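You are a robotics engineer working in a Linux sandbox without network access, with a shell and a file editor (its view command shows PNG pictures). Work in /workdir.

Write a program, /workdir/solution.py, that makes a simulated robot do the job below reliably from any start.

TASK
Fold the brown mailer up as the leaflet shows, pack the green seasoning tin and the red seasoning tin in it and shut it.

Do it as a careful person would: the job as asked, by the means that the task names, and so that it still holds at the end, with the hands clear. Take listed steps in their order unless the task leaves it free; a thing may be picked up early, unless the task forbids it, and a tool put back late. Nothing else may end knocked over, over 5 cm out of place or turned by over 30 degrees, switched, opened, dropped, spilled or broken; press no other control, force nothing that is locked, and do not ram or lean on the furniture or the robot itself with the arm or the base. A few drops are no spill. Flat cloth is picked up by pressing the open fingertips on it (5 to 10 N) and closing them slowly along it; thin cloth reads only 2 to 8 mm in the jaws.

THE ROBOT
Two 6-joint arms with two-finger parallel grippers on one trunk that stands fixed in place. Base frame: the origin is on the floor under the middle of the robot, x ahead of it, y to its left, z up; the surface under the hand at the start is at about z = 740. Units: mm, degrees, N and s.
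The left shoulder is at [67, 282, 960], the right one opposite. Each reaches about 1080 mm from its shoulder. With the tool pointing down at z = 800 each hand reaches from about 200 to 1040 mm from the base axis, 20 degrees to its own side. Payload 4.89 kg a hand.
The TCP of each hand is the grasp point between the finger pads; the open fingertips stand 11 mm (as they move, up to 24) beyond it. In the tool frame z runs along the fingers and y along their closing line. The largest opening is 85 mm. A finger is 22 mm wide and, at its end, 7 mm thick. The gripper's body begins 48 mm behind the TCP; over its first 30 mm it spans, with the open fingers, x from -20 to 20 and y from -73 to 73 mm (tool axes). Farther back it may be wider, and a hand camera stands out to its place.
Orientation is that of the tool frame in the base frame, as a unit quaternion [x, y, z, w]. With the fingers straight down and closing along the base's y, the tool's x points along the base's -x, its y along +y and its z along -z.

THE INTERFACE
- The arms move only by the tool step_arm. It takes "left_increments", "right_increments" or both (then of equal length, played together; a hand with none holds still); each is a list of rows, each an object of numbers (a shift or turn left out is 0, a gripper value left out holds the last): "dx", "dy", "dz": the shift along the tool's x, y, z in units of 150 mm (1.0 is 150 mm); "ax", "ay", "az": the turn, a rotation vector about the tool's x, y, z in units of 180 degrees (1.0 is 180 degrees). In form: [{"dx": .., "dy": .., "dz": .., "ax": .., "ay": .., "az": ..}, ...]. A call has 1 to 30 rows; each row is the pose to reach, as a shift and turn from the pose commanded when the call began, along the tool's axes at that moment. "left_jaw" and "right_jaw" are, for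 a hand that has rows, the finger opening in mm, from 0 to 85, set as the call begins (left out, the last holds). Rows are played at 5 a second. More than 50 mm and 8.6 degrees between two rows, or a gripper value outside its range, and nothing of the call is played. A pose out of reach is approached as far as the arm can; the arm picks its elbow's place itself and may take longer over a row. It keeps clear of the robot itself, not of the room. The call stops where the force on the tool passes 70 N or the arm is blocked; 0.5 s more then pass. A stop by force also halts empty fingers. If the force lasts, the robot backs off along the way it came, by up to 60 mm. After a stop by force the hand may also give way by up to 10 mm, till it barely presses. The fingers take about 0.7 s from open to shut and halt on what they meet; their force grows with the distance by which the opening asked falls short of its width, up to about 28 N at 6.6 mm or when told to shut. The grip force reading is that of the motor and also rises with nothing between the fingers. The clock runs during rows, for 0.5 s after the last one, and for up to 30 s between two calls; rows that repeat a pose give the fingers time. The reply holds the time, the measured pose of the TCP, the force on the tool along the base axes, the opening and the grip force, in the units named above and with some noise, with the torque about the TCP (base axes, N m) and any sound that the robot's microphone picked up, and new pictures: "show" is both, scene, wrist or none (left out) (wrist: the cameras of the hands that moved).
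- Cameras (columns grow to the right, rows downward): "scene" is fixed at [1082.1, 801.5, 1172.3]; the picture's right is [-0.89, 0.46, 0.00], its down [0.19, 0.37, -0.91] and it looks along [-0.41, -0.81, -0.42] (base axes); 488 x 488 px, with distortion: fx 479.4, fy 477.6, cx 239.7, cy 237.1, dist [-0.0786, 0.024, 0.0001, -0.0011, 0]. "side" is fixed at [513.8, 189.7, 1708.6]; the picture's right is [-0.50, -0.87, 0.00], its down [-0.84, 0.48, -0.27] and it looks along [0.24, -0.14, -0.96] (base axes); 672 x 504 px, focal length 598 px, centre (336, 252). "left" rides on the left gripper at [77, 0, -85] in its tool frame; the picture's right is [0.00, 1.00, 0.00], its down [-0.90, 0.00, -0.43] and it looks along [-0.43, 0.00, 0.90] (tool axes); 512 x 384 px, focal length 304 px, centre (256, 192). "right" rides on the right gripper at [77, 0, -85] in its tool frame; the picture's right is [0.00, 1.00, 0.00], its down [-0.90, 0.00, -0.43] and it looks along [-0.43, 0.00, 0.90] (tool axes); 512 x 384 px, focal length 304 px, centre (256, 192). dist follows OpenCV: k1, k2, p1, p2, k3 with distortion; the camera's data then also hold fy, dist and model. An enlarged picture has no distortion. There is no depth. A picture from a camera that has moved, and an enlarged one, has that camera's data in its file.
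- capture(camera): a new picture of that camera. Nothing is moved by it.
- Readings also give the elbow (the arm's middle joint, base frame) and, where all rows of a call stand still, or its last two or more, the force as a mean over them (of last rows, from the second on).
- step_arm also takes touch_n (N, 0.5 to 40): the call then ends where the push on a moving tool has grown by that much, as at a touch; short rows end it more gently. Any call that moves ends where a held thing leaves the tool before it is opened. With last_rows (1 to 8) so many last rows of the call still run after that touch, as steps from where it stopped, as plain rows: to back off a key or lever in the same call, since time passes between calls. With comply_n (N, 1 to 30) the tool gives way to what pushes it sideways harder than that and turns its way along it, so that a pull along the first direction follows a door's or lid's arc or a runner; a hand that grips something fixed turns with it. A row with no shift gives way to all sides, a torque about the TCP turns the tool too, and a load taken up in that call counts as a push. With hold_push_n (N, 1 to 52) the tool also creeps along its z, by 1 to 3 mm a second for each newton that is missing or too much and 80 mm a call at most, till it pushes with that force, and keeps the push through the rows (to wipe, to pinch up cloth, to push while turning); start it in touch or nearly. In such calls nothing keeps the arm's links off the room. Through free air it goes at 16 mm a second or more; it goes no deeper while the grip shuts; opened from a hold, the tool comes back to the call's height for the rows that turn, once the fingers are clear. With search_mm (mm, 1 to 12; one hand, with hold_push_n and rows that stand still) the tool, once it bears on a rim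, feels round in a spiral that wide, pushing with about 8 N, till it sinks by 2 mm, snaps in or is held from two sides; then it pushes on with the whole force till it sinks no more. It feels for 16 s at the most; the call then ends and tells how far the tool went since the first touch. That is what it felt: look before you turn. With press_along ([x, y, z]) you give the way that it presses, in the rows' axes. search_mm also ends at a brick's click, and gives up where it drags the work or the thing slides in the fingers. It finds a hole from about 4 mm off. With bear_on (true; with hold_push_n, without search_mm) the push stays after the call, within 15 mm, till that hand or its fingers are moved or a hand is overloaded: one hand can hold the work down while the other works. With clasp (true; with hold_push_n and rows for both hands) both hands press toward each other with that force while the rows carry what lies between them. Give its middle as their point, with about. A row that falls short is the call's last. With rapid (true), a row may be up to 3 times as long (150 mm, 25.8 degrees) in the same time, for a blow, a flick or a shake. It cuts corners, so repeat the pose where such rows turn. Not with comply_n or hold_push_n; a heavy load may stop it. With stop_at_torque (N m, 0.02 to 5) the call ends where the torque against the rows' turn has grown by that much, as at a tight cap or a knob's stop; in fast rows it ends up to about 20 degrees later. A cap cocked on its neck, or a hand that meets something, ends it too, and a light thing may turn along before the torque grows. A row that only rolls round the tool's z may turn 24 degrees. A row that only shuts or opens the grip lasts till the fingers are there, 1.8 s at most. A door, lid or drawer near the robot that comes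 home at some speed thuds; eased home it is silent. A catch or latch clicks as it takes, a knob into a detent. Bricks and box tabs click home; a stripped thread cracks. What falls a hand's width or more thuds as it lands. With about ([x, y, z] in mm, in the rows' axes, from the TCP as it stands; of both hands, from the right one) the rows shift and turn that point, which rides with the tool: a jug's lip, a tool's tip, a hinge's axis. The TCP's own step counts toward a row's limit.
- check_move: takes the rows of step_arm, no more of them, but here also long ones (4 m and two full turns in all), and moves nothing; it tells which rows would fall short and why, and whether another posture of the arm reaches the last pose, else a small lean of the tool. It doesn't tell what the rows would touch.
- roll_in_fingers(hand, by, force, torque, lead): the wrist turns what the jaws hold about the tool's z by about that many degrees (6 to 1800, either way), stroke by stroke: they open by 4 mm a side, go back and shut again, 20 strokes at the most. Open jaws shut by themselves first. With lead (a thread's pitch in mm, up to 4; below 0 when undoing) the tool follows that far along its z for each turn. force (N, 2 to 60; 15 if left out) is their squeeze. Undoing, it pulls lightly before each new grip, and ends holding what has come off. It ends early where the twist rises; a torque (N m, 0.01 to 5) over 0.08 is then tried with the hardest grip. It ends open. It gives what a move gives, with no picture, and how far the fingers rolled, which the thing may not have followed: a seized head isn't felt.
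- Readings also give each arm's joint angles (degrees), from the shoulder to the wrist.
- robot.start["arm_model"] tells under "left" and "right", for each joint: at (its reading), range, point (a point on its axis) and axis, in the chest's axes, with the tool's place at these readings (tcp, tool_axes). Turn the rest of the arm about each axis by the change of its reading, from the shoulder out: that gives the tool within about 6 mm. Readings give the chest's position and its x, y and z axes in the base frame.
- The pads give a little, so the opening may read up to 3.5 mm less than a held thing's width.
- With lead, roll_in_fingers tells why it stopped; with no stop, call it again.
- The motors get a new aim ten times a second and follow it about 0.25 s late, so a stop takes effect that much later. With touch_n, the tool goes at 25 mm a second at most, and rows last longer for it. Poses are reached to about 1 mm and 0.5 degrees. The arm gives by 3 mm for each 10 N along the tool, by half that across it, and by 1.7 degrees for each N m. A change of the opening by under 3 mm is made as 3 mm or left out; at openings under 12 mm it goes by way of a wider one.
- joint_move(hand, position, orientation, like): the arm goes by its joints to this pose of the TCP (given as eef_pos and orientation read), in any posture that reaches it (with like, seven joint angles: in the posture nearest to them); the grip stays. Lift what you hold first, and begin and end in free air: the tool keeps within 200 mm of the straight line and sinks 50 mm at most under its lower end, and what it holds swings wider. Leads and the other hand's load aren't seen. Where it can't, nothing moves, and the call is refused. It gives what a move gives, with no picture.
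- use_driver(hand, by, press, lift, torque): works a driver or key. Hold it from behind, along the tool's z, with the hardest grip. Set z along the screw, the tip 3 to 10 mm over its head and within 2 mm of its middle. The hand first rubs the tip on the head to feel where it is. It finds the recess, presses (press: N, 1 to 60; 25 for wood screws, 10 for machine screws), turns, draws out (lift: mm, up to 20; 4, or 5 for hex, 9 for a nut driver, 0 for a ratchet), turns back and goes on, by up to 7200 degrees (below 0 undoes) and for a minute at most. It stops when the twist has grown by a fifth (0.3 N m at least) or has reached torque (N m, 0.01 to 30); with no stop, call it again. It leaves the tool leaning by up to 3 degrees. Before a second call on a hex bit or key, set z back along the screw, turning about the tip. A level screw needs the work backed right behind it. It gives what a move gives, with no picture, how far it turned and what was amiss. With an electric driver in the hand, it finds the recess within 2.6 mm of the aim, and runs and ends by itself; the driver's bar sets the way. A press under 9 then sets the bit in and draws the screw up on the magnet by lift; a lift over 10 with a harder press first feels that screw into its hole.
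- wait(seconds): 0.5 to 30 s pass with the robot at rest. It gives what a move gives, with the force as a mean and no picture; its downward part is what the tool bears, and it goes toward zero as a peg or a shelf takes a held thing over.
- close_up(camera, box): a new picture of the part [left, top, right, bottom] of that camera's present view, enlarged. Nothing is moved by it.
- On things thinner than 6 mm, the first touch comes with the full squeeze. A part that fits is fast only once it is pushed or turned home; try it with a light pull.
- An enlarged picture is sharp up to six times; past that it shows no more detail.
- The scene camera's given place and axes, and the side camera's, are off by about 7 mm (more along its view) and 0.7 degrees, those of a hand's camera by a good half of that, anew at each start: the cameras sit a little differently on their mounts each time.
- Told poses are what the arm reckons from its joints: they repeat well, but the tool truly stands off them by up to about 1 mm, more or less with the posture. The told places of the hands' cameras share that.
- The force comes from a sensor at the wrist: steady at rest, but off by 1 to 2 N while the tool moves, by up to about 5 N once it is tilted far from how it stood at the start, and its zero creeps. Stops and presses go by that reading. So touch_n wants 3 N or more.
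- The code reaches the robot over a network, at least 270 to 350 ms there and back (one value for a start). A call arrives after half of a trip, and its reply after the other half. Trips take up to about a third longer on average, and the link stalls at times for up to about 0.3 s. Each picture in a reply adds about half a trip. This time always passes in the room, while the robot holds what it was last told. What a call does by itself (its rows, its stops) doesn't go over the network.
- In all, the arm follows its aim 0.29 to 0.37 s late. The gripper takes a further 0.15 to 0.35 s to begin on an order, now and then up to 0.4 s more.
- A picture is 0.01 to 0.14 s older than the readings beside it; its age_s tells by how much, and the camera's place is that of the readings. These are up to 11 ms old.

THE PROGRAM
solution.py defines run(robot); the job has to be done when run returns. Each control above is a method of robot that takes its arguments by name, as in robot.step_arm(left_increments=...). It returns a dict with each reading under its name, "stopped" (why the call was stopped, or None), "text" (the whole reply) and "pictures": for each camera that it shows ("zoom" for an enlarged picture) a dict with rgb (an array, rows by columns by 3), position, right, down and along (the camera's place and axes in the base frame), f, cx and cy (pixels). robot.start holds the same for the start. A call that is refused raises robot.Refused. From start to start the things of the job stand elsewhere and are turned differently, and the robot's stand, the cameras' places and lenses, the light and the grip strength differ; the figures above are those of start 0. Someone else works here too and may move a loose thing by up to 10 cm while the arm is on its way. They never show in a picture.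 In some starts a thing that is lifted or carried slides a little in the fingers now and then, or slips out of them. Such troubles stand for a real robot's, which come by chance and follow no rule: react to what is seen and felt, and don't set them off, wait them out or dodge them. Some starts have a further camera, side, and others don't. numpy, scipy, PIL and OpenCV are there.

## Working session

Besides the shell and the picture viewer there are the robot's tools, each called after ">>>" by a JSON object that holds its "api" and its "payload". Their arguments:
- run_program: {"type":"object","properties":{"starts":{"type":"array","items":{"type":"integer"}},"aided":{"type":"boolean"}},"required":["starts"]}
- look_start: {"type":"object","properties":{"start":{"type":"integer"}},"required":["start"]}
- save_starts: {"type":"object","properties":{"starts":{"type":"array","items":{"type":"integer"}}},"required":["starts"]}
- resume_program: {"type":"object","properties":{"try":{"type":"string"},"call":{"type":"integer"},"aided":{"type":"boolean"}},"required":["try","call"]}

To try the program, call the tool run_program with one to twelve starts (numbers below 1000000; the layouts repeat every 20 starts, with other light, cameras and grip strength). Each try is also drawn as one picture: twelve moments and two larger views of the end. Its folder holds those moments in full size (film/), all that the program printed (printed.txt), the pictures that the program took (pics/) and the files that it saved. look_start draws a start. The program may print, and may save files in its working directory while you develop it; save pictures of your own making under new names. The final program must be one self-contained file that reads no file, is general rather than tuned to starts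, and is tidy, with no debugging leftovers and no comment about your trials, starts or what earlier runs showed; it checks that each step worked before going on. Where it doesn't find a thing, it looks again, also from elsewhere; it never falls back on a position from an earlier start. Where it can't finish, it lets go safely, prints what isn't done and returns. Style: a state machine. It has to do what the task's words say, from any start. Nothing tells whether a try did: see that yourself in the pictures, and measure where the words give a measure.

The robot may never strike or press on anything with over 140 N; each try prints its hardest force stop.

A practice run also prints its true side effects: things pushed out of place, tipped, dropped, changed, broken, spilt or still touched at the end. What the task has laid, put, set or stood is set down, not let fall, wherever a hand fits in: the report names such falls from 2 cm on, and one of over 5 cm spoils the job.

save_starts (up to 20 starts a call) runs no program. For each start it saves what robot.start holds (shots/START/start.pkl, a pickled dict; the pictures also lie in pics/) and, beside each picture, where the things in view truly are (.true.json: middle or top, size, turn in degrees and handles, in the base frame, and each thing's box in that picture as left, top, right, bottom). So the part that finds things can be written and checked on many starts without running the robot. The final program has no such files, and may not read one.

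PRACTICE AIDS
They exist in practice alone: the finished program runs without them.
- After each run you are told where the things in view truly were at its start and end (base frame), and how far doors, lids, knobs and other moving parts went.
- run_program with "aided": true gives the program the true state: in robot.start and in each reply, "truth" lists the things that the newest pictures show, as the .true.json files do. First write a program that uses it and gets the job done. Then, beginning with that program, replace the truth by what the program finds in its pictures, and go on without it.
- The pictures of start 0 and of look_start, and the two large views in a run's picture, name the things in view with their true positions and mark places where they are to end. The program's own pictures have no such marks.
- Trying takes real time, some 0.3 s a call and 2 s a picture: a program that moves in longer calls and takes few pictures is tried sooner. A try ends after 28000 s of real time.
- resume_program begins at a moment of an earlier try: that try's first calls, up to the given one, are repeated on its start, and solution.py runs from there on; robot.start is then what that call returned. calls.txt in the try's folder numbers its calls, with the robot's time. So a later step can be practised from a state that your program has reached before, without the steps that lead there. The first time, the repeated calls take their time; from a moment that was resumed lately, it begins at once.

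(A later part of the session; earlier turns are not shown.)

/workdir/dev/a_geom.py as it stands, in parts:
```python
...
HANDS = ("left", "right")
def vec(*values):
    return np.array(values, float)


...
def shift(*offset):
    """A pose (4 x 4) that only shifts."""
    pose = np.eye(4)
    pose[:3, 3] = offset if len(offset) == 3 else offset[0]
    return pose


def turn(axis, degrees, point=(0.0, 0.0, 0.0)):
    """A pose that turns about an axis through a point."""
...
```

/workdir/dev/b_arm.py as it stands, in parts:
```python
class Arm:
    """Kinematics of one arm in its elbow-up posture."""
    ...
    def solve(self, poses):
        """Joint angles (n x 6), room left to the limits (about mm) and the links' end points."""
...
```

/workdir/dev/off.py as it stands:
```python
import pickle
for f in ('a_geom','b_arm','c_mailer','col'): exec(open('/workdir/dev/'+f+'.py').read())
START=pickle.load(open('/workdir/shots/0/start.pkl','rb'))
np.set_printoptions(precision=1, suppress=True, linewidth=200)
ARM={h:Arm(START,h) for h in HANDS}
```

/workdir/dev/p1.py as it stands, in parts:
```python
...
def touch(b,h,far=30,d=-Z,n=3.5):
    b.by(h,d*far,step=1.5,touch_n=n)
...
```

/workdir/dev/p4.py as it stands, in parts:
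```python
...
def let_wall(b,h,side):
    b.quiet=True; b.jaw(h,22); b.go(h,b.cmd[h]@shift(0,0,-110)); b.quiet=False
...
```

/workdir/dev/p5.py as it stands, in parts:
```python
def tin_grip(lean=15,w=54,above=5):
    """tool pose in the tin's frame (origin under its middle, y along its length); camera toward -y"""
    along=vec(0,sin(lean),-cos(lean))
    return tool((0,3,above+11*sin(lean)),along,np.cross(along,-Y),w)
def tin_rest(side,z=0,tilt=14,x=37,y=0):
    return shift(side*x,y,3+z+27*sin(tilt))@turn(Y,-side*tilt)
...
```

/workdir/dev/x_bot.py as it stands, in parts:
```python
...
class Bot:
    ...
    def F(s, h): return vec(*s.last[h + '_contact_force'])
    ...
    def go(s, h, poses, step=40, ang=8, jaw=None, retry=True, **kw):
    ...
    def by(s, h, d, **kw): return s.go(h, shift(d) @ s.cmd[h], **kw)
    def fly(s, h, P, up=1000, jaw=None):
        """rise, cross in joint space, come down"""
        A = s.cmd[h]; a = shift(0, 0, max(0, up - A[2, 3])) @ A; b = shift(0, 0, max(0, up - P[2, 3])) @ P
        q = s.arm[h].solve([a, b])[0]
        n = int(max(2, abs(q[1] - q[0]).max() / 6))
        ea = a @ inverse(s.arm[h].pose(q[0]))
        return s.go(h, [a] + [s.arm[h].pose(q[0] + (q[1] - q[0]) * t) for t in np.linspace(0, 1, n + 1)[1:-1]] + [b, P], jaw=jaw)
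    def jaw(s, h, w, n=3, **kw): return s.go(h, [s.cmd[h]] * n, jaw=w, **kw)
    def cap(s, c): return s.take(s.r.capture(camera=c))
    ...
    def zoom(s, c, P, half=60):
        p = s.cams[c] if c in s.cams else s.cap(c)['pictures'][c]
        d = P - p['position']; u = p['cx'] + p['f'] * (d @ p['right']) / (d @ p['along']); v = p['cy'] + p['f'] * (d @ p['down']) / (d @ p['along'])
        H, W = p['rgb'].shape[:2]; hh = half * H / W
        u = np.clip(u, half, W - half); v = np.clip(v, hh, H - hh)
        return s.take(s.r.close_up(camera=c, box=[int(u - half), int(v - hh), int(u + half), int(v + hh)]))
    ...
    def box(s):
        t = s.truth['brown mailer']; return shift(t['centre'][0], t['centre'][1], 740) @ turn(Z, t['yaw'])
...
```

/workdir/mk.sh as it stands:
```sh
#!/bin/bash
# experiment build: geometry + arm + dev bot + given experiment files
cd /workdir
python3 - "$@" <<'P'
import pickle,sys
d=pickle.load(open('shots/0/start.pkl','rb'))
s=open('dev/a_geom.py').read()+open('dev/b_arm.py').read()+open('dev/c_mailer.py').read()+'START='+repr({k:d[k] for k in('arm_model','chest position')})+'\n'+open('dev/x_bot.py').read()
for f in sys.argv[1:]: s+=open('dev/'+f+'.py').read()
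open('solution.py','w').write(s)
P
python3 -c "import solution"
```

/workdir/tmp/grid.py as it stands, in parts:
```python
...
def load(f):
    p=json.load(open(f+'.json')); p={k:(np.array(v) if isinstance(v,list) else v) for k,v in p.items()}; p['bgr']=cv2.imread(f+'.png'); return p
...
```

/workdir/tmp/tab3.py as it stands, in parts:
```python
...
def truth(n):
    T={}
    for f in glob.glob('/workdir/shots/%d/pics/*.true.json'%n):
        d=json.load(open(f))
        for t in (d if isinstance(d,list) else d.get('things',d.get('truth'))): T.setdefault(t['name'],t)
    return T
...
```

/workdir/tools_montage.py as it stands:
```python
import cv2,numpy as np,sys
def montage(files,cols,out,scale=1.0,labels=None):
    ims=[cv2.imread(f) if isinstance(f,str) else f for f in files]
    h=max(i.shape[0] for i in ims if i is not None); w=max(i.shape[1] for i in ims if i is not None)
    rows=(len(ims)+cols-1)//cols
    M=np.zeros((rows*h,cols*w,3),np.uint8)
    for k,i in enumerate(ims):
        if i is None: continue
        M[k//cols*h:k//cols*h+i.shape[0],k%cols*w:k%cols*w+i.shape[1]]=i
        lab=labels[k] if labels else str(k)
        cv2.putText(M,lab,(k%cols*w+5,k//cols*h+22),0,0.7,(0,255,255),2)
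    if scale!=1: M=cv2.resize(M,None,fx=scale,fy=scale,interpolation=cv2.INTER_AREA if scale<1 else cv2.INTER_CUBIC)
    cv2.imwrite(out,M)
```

View /workdir/tmp/m.png

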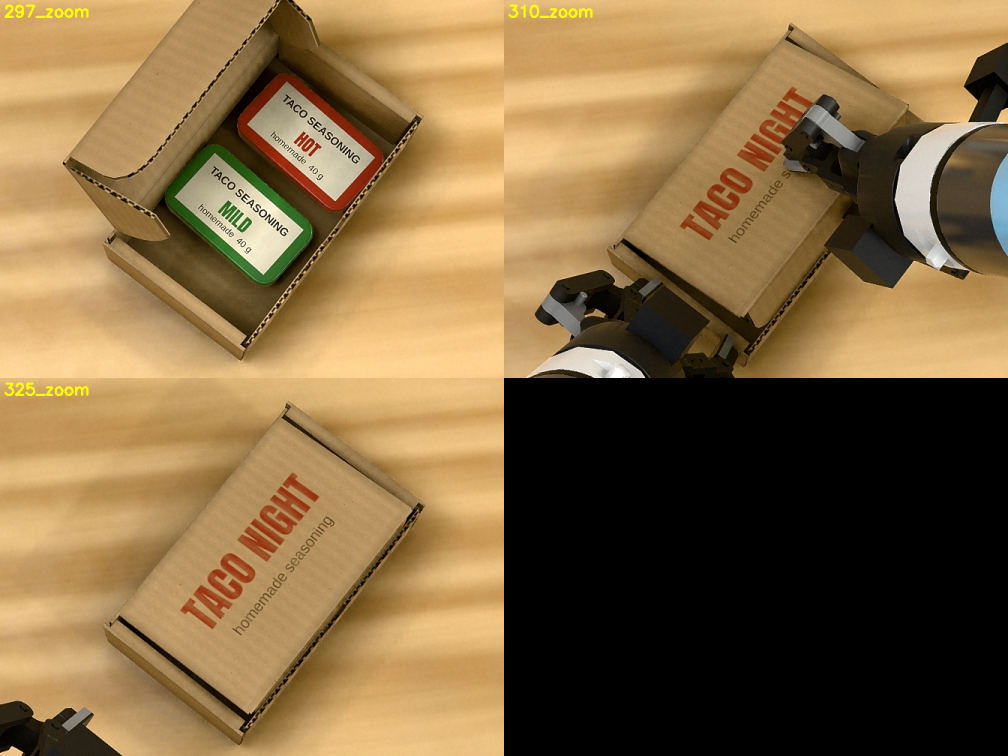

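```bash
cd /workdir
cat > dev/e44.py <<'E'
def run(robot):
    b=Bot(robot); b.cap('side'); h=R; side=-1
    def st(s): t=b.truth['brown mailer']; print(s,t['centre'],t['yaw'],b.F(h))
    st('0'); let_wall(b,L,-1); st('let'); b.by(L,vec(0,200,100)); st('away')
    B=b.box(); G=tin_grip(); T=shift(693,-543,747)@turn(Z,-75)
    b.fly(h,shift(0,0,60)@T@G,jaw=76,up=900); b.go(h,T@G,step=15); b.jaw(h,40,6); b.by(h,Z*60,step=15)
    b.fly(h,B@shift(0,-60,85)@G,up=880); st('over')
    for k,P in enumerate([shift(0,0,80),shift(0,0,30),tin_rest(side,20,x=20),tin_rest(side,14,x=30),tin_rest(side,8,y=2),tin_rest(side,6,y=5.5)]):
        b.go(h,B@P@G,step=12,ang=5); st(k)
    touch(b,h,12); st('down'); b.zoom('side',B[:3,3]+Z*50,100); b.cap('right')
    b.jaw(h,61,5); st('open'); b.go(h,b.cmd[h]@shift(0,0,-30)); st('back'); b.go(h,B@shift(0,-20,50)@G,step=15); st('mid'); b.go(h,B@shift(0,-70,100)@G,step=15); st('out')
E
./mk.sh p1 p2 p3 p4 p5 e44
```

```text
(no output)
```

>>> {"api": "resume_program", "payload": {"try": "052_start11", "call": 213, "aided": true}}

```text
start 11: the program ran to its end; ended at 707 s after 22 calls; force stops 0; side effects: tin board was pushed out of place; picture: runs/054_start11/film.png
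truly, at the start (base frame, mm): brown mailer middle [760.0, 51.0, 741.0], turned -156.0 degrees; seasoning tin middle [537.0, -138.0, 756.0], turned -166.0 degrees; brown mailer inside top [762.0, 47.0, 743.0], turned -156.0 degrees; seasoning tin middle [562.0, -235.0, 756.0], turned -166.0 degrees; brown mailer front wall middle [726.0, 129.0, 741.0], turned to 0.0 degrees (shut 90.0, open 0.0); prep board middle [550.0, -187.0, 743.0], turned -166.0 degrees; brown mailer left front ear middle [831.0, 173.0, 741.0], turned to -0.0 degrees (shut 90.0, open 0.0); brown mailer right front ear middle [622.0, 83.0, 741.0], turned to -0.0 degrees (shut 90.0, open 0.0); brown mailer left outer wall middle [875.0, 101.0, 741.0], turned to -0.0 degrees (shut 90.0, open 0.0); brown mailer right lid wing middle [731.0, -147.0, 741.0], turned to 0.0 degrees (shut 90.0, open 0.0); brown mailer right outer wall middle [645.0, 1.0, 741.0], turned to -0.0 degrees (shut 90.0, open 0.0); brown mailer left wall top middle [907.0, 115.0, 741.0], turned to 0.0 degrees (shut 90.0, open 0.0); brown mailer right wall top middle [613.0, -13.0, 741.0], turned to 0.0 degrees (shut 90.0, open 0.0); brown mailer right back ear middle [689.0, -72.0, 741.0], turned to 0.0 degrees (shut 90.0, open 0.0); brown mailer left inner wall middle [938.0, 128.0, 741.0], turned to 0.0 degrees (shut 90.0, open 0.0); brown mailer right inner wall middle [582.0, -27.0, 741.0], turned to 0.0 degrees (shut 90.0, open 0.0)
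truly, at the end (base frame, mm): brown mailer middle [688.0, -64.0, 741.0], turned -93.0 degrees; seasoning tin middle [690.0, -52.0, 752.0], turned 174.0 degrees; brown mailer inside top [692.0, -65.0, 743.0], turned -93.0 degrees; seasoning tin middle [718.0, -640.0, 756.0], turned -165.0 degrees; brown mailer front wall middle [634.0, -61.0, 773.0], turned to 90.5 degrees (shut 90.0, open 0.0); brown mailer right wall top middle [683.0, -154.0, 804.0], turned to 93.9 degrees (shut 90.0, open 0.0); brown mailer right lid wing middle [732.0, -145.0, 862.0], turned to 99.0 degrees (shut 90.0, open 0.0); brown mailer right inner wall middle [683.0, -151.0, 773.0], turned to 85.5 degrees (shut 90.0, open 0.0); brown mailer right outer wall middle [683.0, -158.0, 773.0], turned to 89.6 degrees (shut 90.0, open 0.0); brown mailer left wall top middle [693.0, 26.0, 804.0], turned to 93.7 degrees (shut 90.0, open 0.0); brown mailer lid middle [758.0, -68.0, 854.0], turned to -17.6 degrees (shut 90.0, open 0.0); brown mailer tuck flap middle [752.0, -68.0, 922.0], turned to 68.5 degrees (shut 90.0, open 0.0); brown mailer left front ear middle [663.0, 27.0, 771.0], turned to 89.5 degrees (shut 90.0, open 0.0); brown mailer left lid wing middle [741.0, 11.0, 862.0], turned to 98.4 degrees (shut 90.0, open 0.0); brown mailer right back ear middle [713.0, -156.0, 772.0], turned to 89.5 degrees (shut 90.0, open 0.0); brown mailer left inner wall middle [693.0, 22.0, 773.0], turned to 85.7 degrees (shut 90.0, open 0.0)
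truly, parts that move: brown mailer front wall turns from 90 (shut) to 0 (open) degrees: 0 at the start, 0 to 91 on the way, 90.5 at the end; brown mailer left front ear turns from 90 (shut) to 0 (open) degrees: -0 at the start, -0 to 89.5 on the way, 89.5 at the end; brown mailer right front ear turns from 90 (shut) to 0 (open) degrees: -0 at the start, -0 to -0 on the way, -0 at the end; brown mailer left outer wall turns from 90 (shut) to 0 (open) degrees: -0 at the start, -0 to 89.6 on the way, 89.6 at the end; brown mailer right lid wing turns from 90 (shut) to 0 (open) degrees: 0 at the start, 0 to 99.1 on the way, 99 at the end; brown mailer right outer wall turns from 90 (shut) to 0 (open) degrees: -0 at the start, -0 to 89.6 on the way, 89.6 at the end; brown mailer left wall top turns from 90 (shut) to 0 (open) degrees: 0 at the start, 0 to 94.9 on the way, 93.7 at the end; brown mailer right wall top turns from 90 (shut) to 0 (open) degrees: 0 at the start, 0 to 93.9 on the way, 93.9 at the end
0 [697.0, -90.0, 742.0] -96.0 [-1.9 -0.5 -0.1]
let [683.0, -87.0, 741.0] -96.0 [-2.6 -0.4  0.3]
away [683.0, -87.0, 741.0] -96.0 [-2.2 -0.4 -0.2]
over [688.0, -64.0, 741.0] -93.0 [-0.7  0.5 -0.4]
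0 [688.0, -64.0, 741.0] -93.0 [-1.   0.2 -1.1]
1 [688.0, -64.0, 741.0] -93.0 [-0.7  0.3 -0.6]
2 [688.0, -64.0, 741.0] -93.0 [ 0.3 -0.5 -0.9]
3 [688.0, -64.0, 741.0] -93.0 [-0.1 -2.   2.1]
4 [688.0, -64.0, 741.0] -93.0 [-2.9 -1.9  7.7]
5 [688.0, -64.0, 741.0] -93.0 [-4.4  1.   9.6]
down [688.0, -64.0, 741.0] -93.0 [-2.6  2.1  9.1]
open [688.0, -64.0, 741.0] -93.0 [-0.2 -0.7 -0.1]
back [688.0, -64.0, 741.0] -93.0 [-0.1 -0.1 -0.1]
mid [688.0, -64.0, 741.0] -93.0 [-0.4  0.6 -0.6]
out [688.0, -64.0, 741.0] -93.0 [-0.1 -0.1 -0.1]
```

```bash
cd /workdir
cat tmp/tab3.py tmp/ortho.py; python3 - <<'E'
import cv2,numpy as np
ims=[cv2.resize(cv2.imread(f'/workdir/shots/{n}/pics/000_scene.png'),(330,330),interpolation=cv2.INTER_AREA) for n in range(20)]
for n,i in enumerate(ims): cv2.putText(i,str(n),(5,20),0,0.7,(0,255,255),2)
cv2.imwrite('/workdir/tmp/m.png',np.vstack([np.hstack(ims[k:k+5]) for k in range(0,20,5)]))
E
```

```text
import json,glob
def truth(n):
    T={}
    for f in glob.glob('/workdir/shots/%d/pics/*.true.json'%n):
        d=json.load(open(f))
        for t in (d if isinstance(d,list) else d.get('things',d.get('truth'))): T.setdefault(t['name'],t)
    return T
if __name__=='__main__':
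  for n in range(20):
    T=truth(n); f=lambda k: ([round(v) for v in T[k]['centre'][:2]],round(T[k]['yaw'])) if k in T else None
    print(n,f('brown mailer'),f('prep board'),f('mailer leaflet'),[k for k in T if 'mailer' not in k and k not in('prep board','seasoning tin')],len(glob.glob('shots/%d/pics/*side.png'%n)))
import pickle,numpy as np,cv2,sys,json,glob
sys.path.insert(0,'.')
from tools_montage import montage
def project(p,P):
    d=P-p['position']; x=d@p['right']; y=d@p['down']; z=d@p['along']
    ok=z>10; z=np.maximum(z,10); x=x/z;y=y/z
    if 'dist' in p:
        k1,k2,p1,p2,k3=p['dist']; r2=x*x+y*y; ok&=r2<1.5; g=1+k1*r2+k2*r2*r2+k3*r2**3
        x,y=x*g+2*p1*x*y+p2*(r2+2*x*x),y*g+p1*(r2+2*y*y)+2*p2*x*y
    return np.where(ok,p['f']*x+p['cx'],-1),np.where(ok,p.get('fy',p['f'])*y+p['cy'],-1)
if __name__=='__main__':
  ims=[]
  for s in range(20):
    d=pickle.load(open(f'shots/{s}/start.pkl','rb'))
    S=3.2
    X,Y=np.meshgrid(np.arange(1400,-100,-S),np.arange(1100,-700,-S),indexing='ij')
    P=np.stack([X,Y,np.full_like(X,741)],-1)
    out=np.zeros(X.shape+(3,),np.uint8)
    for c in ('scene','side'):
        p=d['pictures'][c]; u,v=project(p,P)
        im=cv2.remap(p['rgb'][:,:,::-1].copy(),u.astype('f'),v.astype('f'),cv2.INTER_LINEAR)
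        m=(u>0)&(v>0)&(u<p['rgb'].shape[1]-1)&(v<p['rgb'].shape[0]-1); out[m]=im[m]
    px=lambda x,y:(int((1100-y)/S),int((1400-x)/S))
    for y,c in ((420,(255,0,0)),(-420,(0,0,255))):
        cv2.circle(out,px(60,y),5,c,-1); cv2.circle(out,px(60,y),int(900/S),c,1)
    cv2.circle(out,px(0,0),5,(0,255,0),-1)
    ims.append(out)
  montage(ims[:12],4,'tmp/o1.png',0.88); montage(ims[12:],4,'tmp/o2.png',0.88,labels=[str(i) for i in range(12,20)])
```

View /workdir/tmp/m.png

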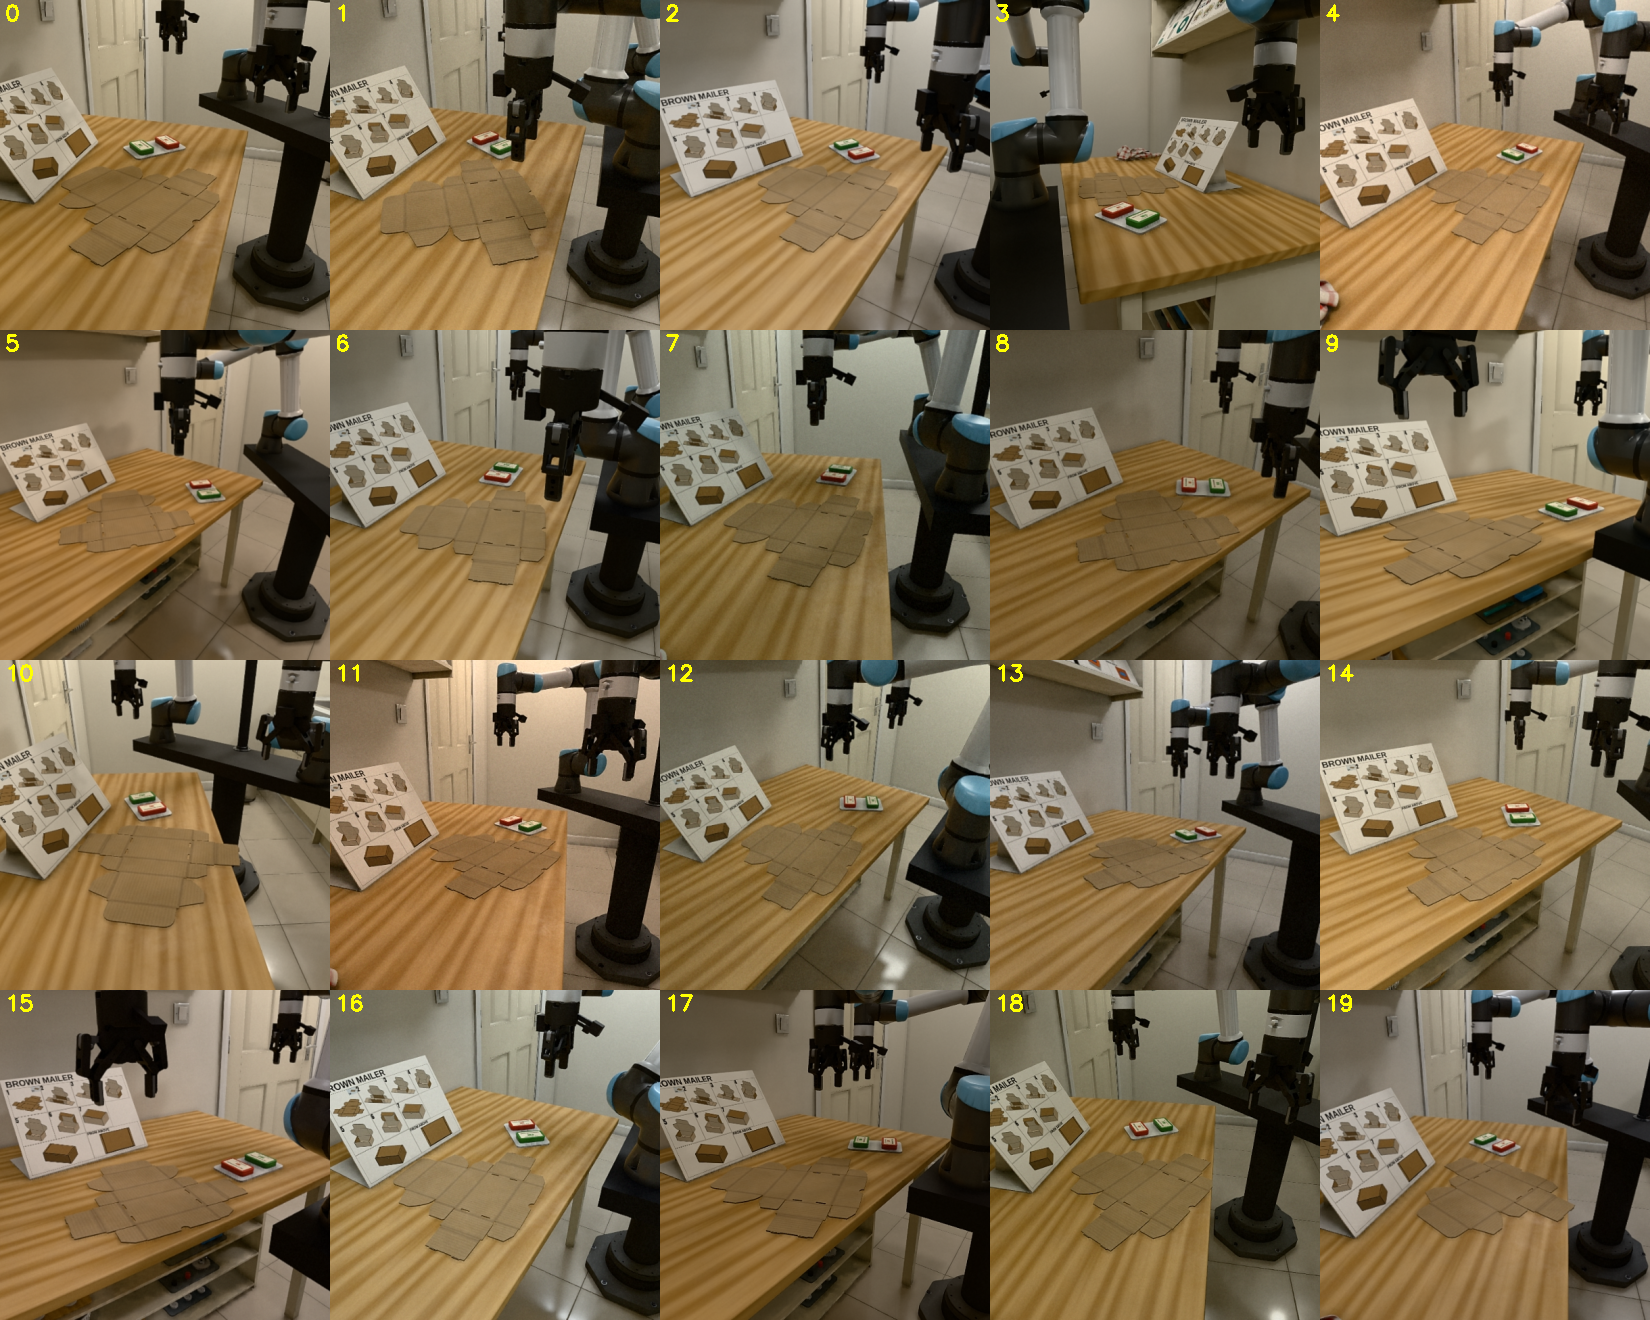

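```bash
cd /workdir && python3 tmp/tab3.py && python3 - <<'E'
import sys; sys.path.insert(0,'/workdir/tmp')
from tab3 import truth
for n in range(20):
    T=truth(n)
    if 'mailer leaflet' in T: print(n,T['mailer leaflet']); break
E
```

```text
0 ([785, 201], -154) ([625, -127], 93) None [] 1
1 ([430, 621], -57) ([527, 309], -120) None [] 1
2 ([793, 154], -136) ([669, -161], 17) None [] 1
3 ([361, 694], -97) ([356, 341], 31) None [] 1
4 ([801, 151], -141) ([599, -147], 115) None [] 1
5 ([825, 225], -168) ([515, -18], -170) None [] 1
6 ([388, 637], -77) ([517, 301], 1) None [] 1
7 ([451, 598], -100) ([463, 185], -10) None [] 1
8 ([781, 228], -159) ([640, -77], -92) None [] 1
9 ([380, 720], -81) ([388, 341], 178) None [] 1
10 ([775, 242], -56) ([614, 28], -24) ([931, -53], -152) [] 1
11 ([760, 51], -156) ([550, -187], -166) None [] 1
12 ([435, 636], -81) ([514, 228], -56) None [] 1
13 ([755, 136], -156) ([527, -89], 104) None [] 1
14 ([800, 112], -136) ([670, -225], -173) None [] 1
15 ([429, 623], -99) ([455, 284], -2) None [] 1
16 ([420, 658], -84) ([499, 288], -136) None [] 1
17 ([394, 575], -68) ([436, 179], 116) None [] 1
18 ([801, 184], -161) ([598, -150], -103) ([1006, -215], -135) [] 1
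19 ([755, 68], -74) ([615, -198], 16) None [] 1
10 {'name': 'mailer leaflet', 'centre': [931.0, -53.0, 873.0], 'size': [420.0, 193.0, 265.0], 'yaw': -152.0, 'tilt': 0, 'foot_top_z': [740.0, 1005.0], 'box': [56, 0, 388, 168]}
```

View /workdir/tmp/o1.png

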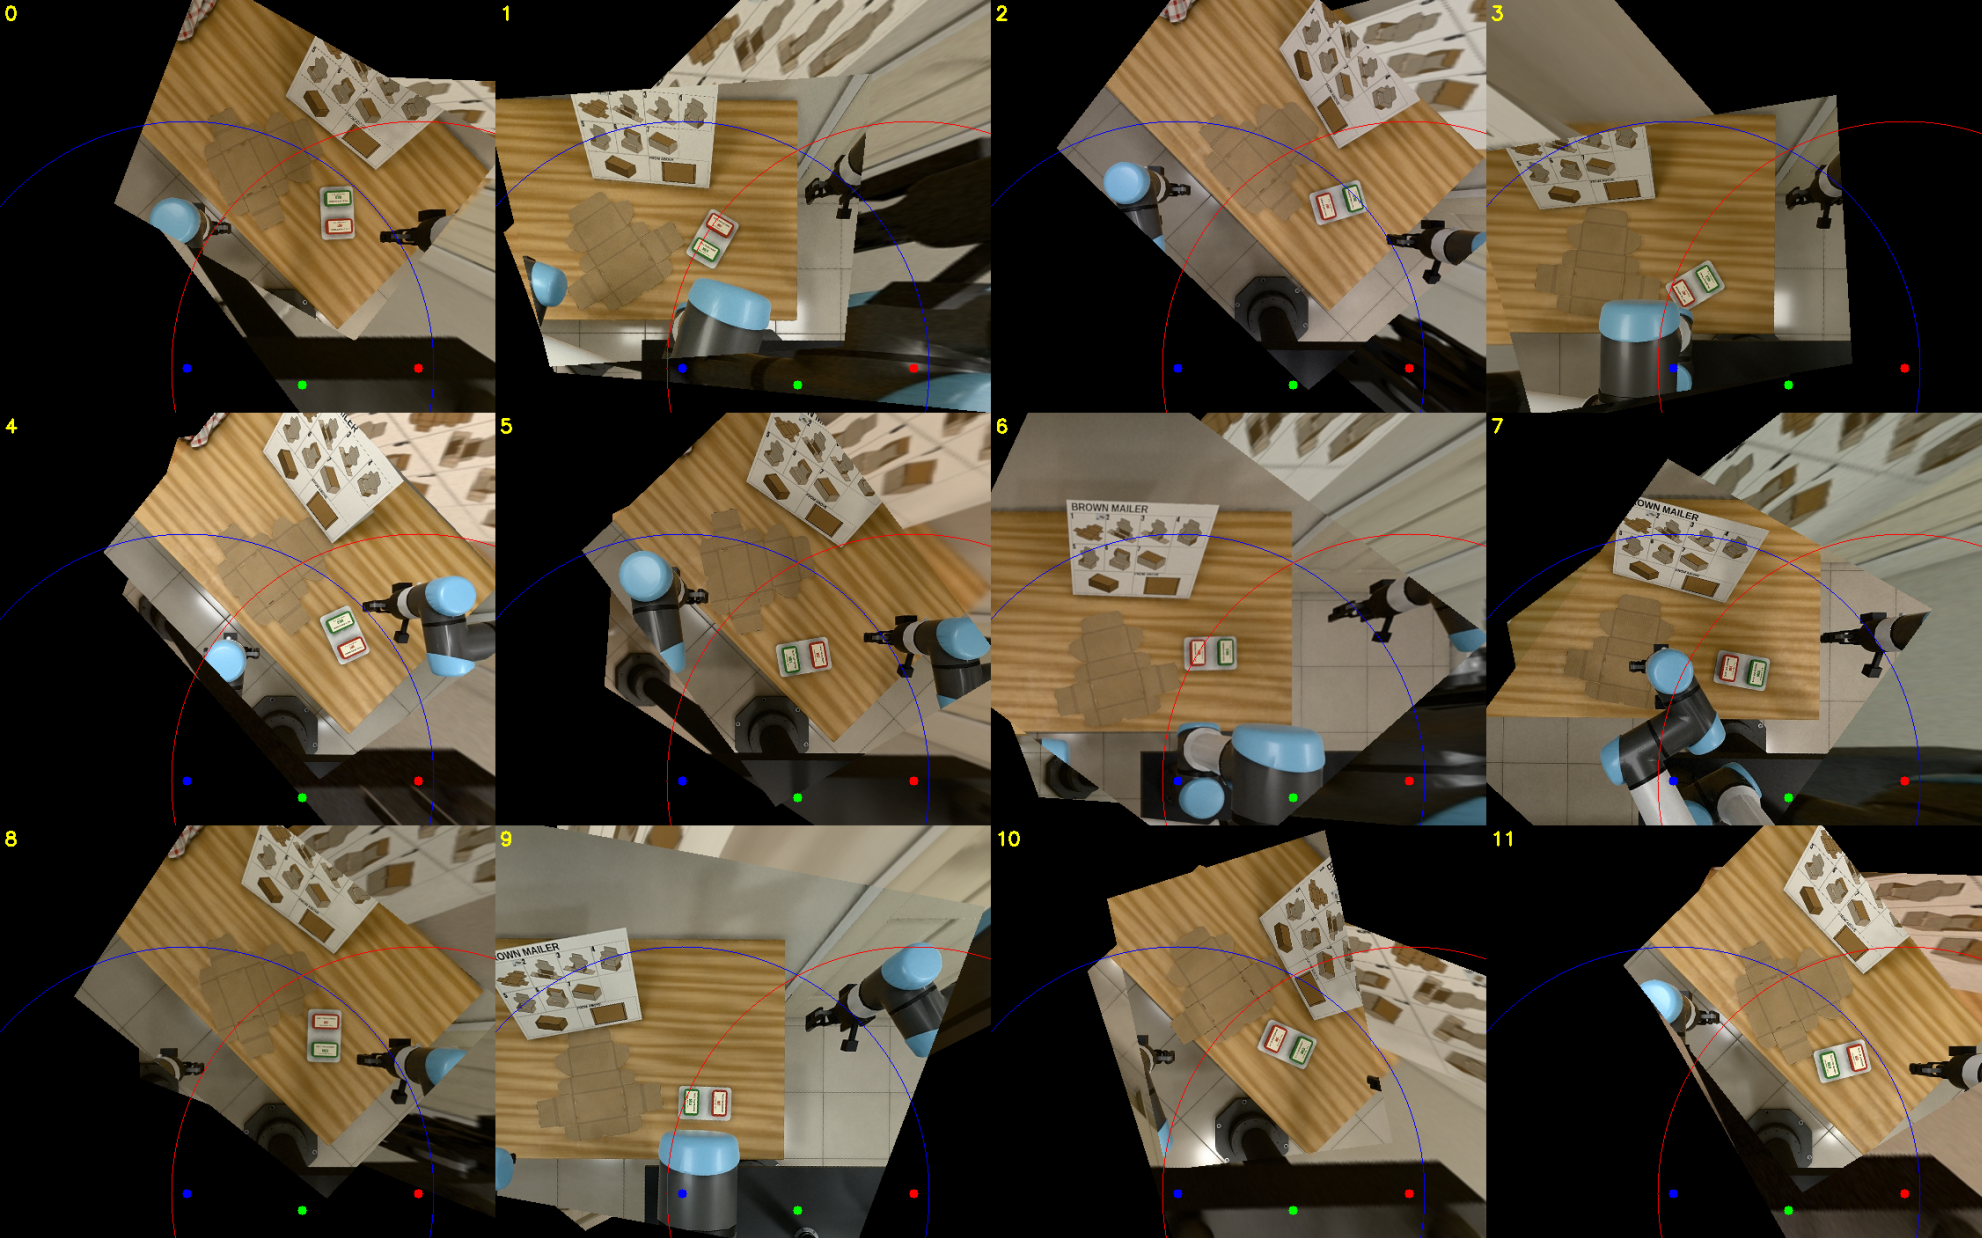

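```bash
cd /workdir && cat > tmp/t.py <<'E'
exec(open('/workdir/dev/off.py').read())
print(START['arm_model']['left']['range'],START['arm_model']['right']['range']); a=ARM['left']; print(a.base,a.upper,a.fore,a.offset,a.length,a.wrist)
print([k for k in START if k not in('arm_model',)]); print({k:v for k,v in START['pictures']['left'].items() if k!='rgb'})
for n in range(20):
    d=pickle.load(open(f'/workdir/shots/{n}/start.pkl','rb')); s=''
    for h in HANDS:
        P=shift(d[h+'_eef_pos']); P[:3,:3]=Rotation.from_quat(d[h+'_orientation']).as_matrix(); A=Arm(d,h); q=A.solve(P)[0][0]
        s+=' %s tilt %.0f roll %.0f err %.1f f %.0f'%(np.round(P[:3,3]),np.degrees(np.arccos(-P[2,2])),q[5],abs(q-np.delete(d[h+'_joint angles'],2)).max(),d['pictures'][h]['f'])
    print(n,s,'dist' in d['pictures']['left'],np.round(d['chest position']))
E
python3 tmp/t.py; grep -c "" runs/053_start11/calls.txt; ls runs/053_start11
```

```text
[[-170.0, 170.0], [-95.0, 112.0], [0.0, 0.0], [2.0, 164.0], [-66.0, 273.0], [-170.0, 170.0], [-175.0, 175.0]] [[-170.0, 170.0], [-95.0, 112.0], [0.0, 0.0], [2.0, 164.0], [-66.0, 273.0], [-170.0, 170.0], [-175.0, 175.0]]
[ 60.  420.  959.9] 424.9811728953601 391.9757455862245 -134.09199999999998 242.00585742000013 99.98039999999999
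['stopped', 'text', 'clock', 'left_eef_pos', 'left_orientation', 'left_contact_force', 'left_ft_torque', 'left_grip_width', 'left_grasp_force', 'left_joint angles', 'left_elbow', 'right_eef_pos', 'right_orientation', 'right_contact_force', 'right_ft_torque', 'right_grip_width', 'right_grasp_force', 'right_joint angles', 'right_elbow', 'chest position', 'chest axes', 'pictures']
{'position': array([ 476.5,  309.9, 1082.7]), 'right': array([ 0.,  1., -0.]), 'down': array([0.9, 0. , 0.4]), 'along': array([ 0.4, -0. , -0.9]), 'f': 304.3, 'cx': 256.0, 'cy': 192.0, 'age_s': 0.082}
0  [552. 309. 997.] tilt 0 roll -3 err 0.0 f 304 [ 530. -183. 1062.] tilt 0 roll 12 err 0.1 f 304 False [ -0.   0. 960.]
1  [308. 780. 994.] tilt 0 roll -73 err 0.1 f 304 [560.   3. 974.] tilt 0 roll 28 err 0.1 f 304 False [ -0.   0. 960.]
2  [693. 398. 976.] tilt 0 roll -10 err 0.1 f 304 [ 568. -259. 1002.] tilt 0 roll 3 err 0.1 f 304 False [  0.   0. 960.]
3  [ 206.  923. 1011.] tilt 0 roll -89 err 0.1 f 304 [559.  39. 989.] tilt 0 roll 31 err 0.1 f 304 False [ -0.   0. 960.]
4  [550. 247. 985.] tilt 0 roll 4 err 0.0 f 304 [ 675. -180.  973.] tilt 0 roll 10 err 0.1 f 304 False [  0.  -0. 960.]
5  [ 678.  371. 1066.] tilt 0 roll -8 err 0.1 f 304 [ 586. -182.  983.] tilt 0 roll 11 err 0.1 f 304 False [ -0.  -0. 960.]
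6  [ 208.  916. 1031.] tilt 0 roll -88 err 0.0 f 304 [561.   4. 993.] tilt 0 roll 28 err 0.1 f 304 False [ -0.  -0. 960.]
7  [ 484.  511. 1022.] tilt 0 roll -30 err 0.0 f 304 [ 560.   19. 1014.] tilt 0 roll 30 err 0.1 f 304 False [  0.  -0. 960.]
8  [555. 384. 992.] tilt 0 roll -12 err 0.1 f 304 [ 580. -149. 1022.] tilt 0 roll 14 err 0.1 f 304 False [ -0.   0. 960.]
9  [ 207.  923. 1065.] tilt 0 roll -89 err 0.1 f 304 [ 558.   56. 1030.] tilt 0 roll 33 err 0.1 f 304 False [  0.   0. 960.]
10  [ 607.  488. 1020.] tilt 0 roll -21 err 0.1 f 304 [ 545. -131. 1039.] tilt 0 roll 17 err 0.0 f 304 False [ -0.  -0. 960.]
11  [ 669.  292. 1028.] tilt 0 roll -1 err 0.1 f 304 [ 547. -309. 1064.] tilt 0 roll -3 err 0.0 f 304 False [  0.   0. 960.]
12  [ 468.  486. 1045.] tilt 0 roll -28 err 0.1 f 304 [ 472.   46. 1073.] tilt 0 roll 36 err 0.0 f 304 False [  0.   0. 960.]
13  [ 600.  232. 1024.] tilt 0 roll 6 err 0.1 f 304 [ 572. -190.  987.] tilt 0 roll 10 err 0.1 f 304 False [  0.   0. 960.]
14  [ 533.  173. 1043.] tilt 0 roll 13 err 0.0 f 304 [ 684. -271. 1011.] tilt 0 roll 1 err 0.0 f 304 False [  0.  -0. 960.]
15  [ 306.  778. 1053.] tilt 0 roll -74 err 0.0 f 304 [ 560.   17. 1037.] tilt 0 roll 29 err 0.1 f 304 False [  0.   0. 960.]
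16  [ 328.  504. 1057.] tilt 0 roll -46 err 0.0 f 304 [472.  49. 990.] tilt 0 roll 36 err 0.1 f 304 False [ -0.  -0. 960.]
17  [444. 463. 990.] tilt 0 roll -27 err 0.1 f 304 [554.  86. 976.] tilt 0 roll 35 err 0.1 f 304 False [ -0.  -0. 960.]
18  [ 644.  382. 1010.] tilt 0 roll -9 err 0.0 f 304 [ 649. -228. 1025.] tilt 0 roll 6 err 0.0 f 304 False [ -0.   0. 960.]
19  [ 695.  228. 1001.] tilt 0 roll 5 err 0.0 f 304 [ 635. -262. 1021.] tilt 0 roll 2 err 0.1 f 304 False [  0.  -0. 960.]
268
calls.txt
film
film.png
pics
printed.txt
solution.py
```

View /workdir/runs/053_start11/film/10_778s.png

```text
The path /workdir/runs/053_start11/film/10_778s.png does not exist. Please provide a valid path.
```

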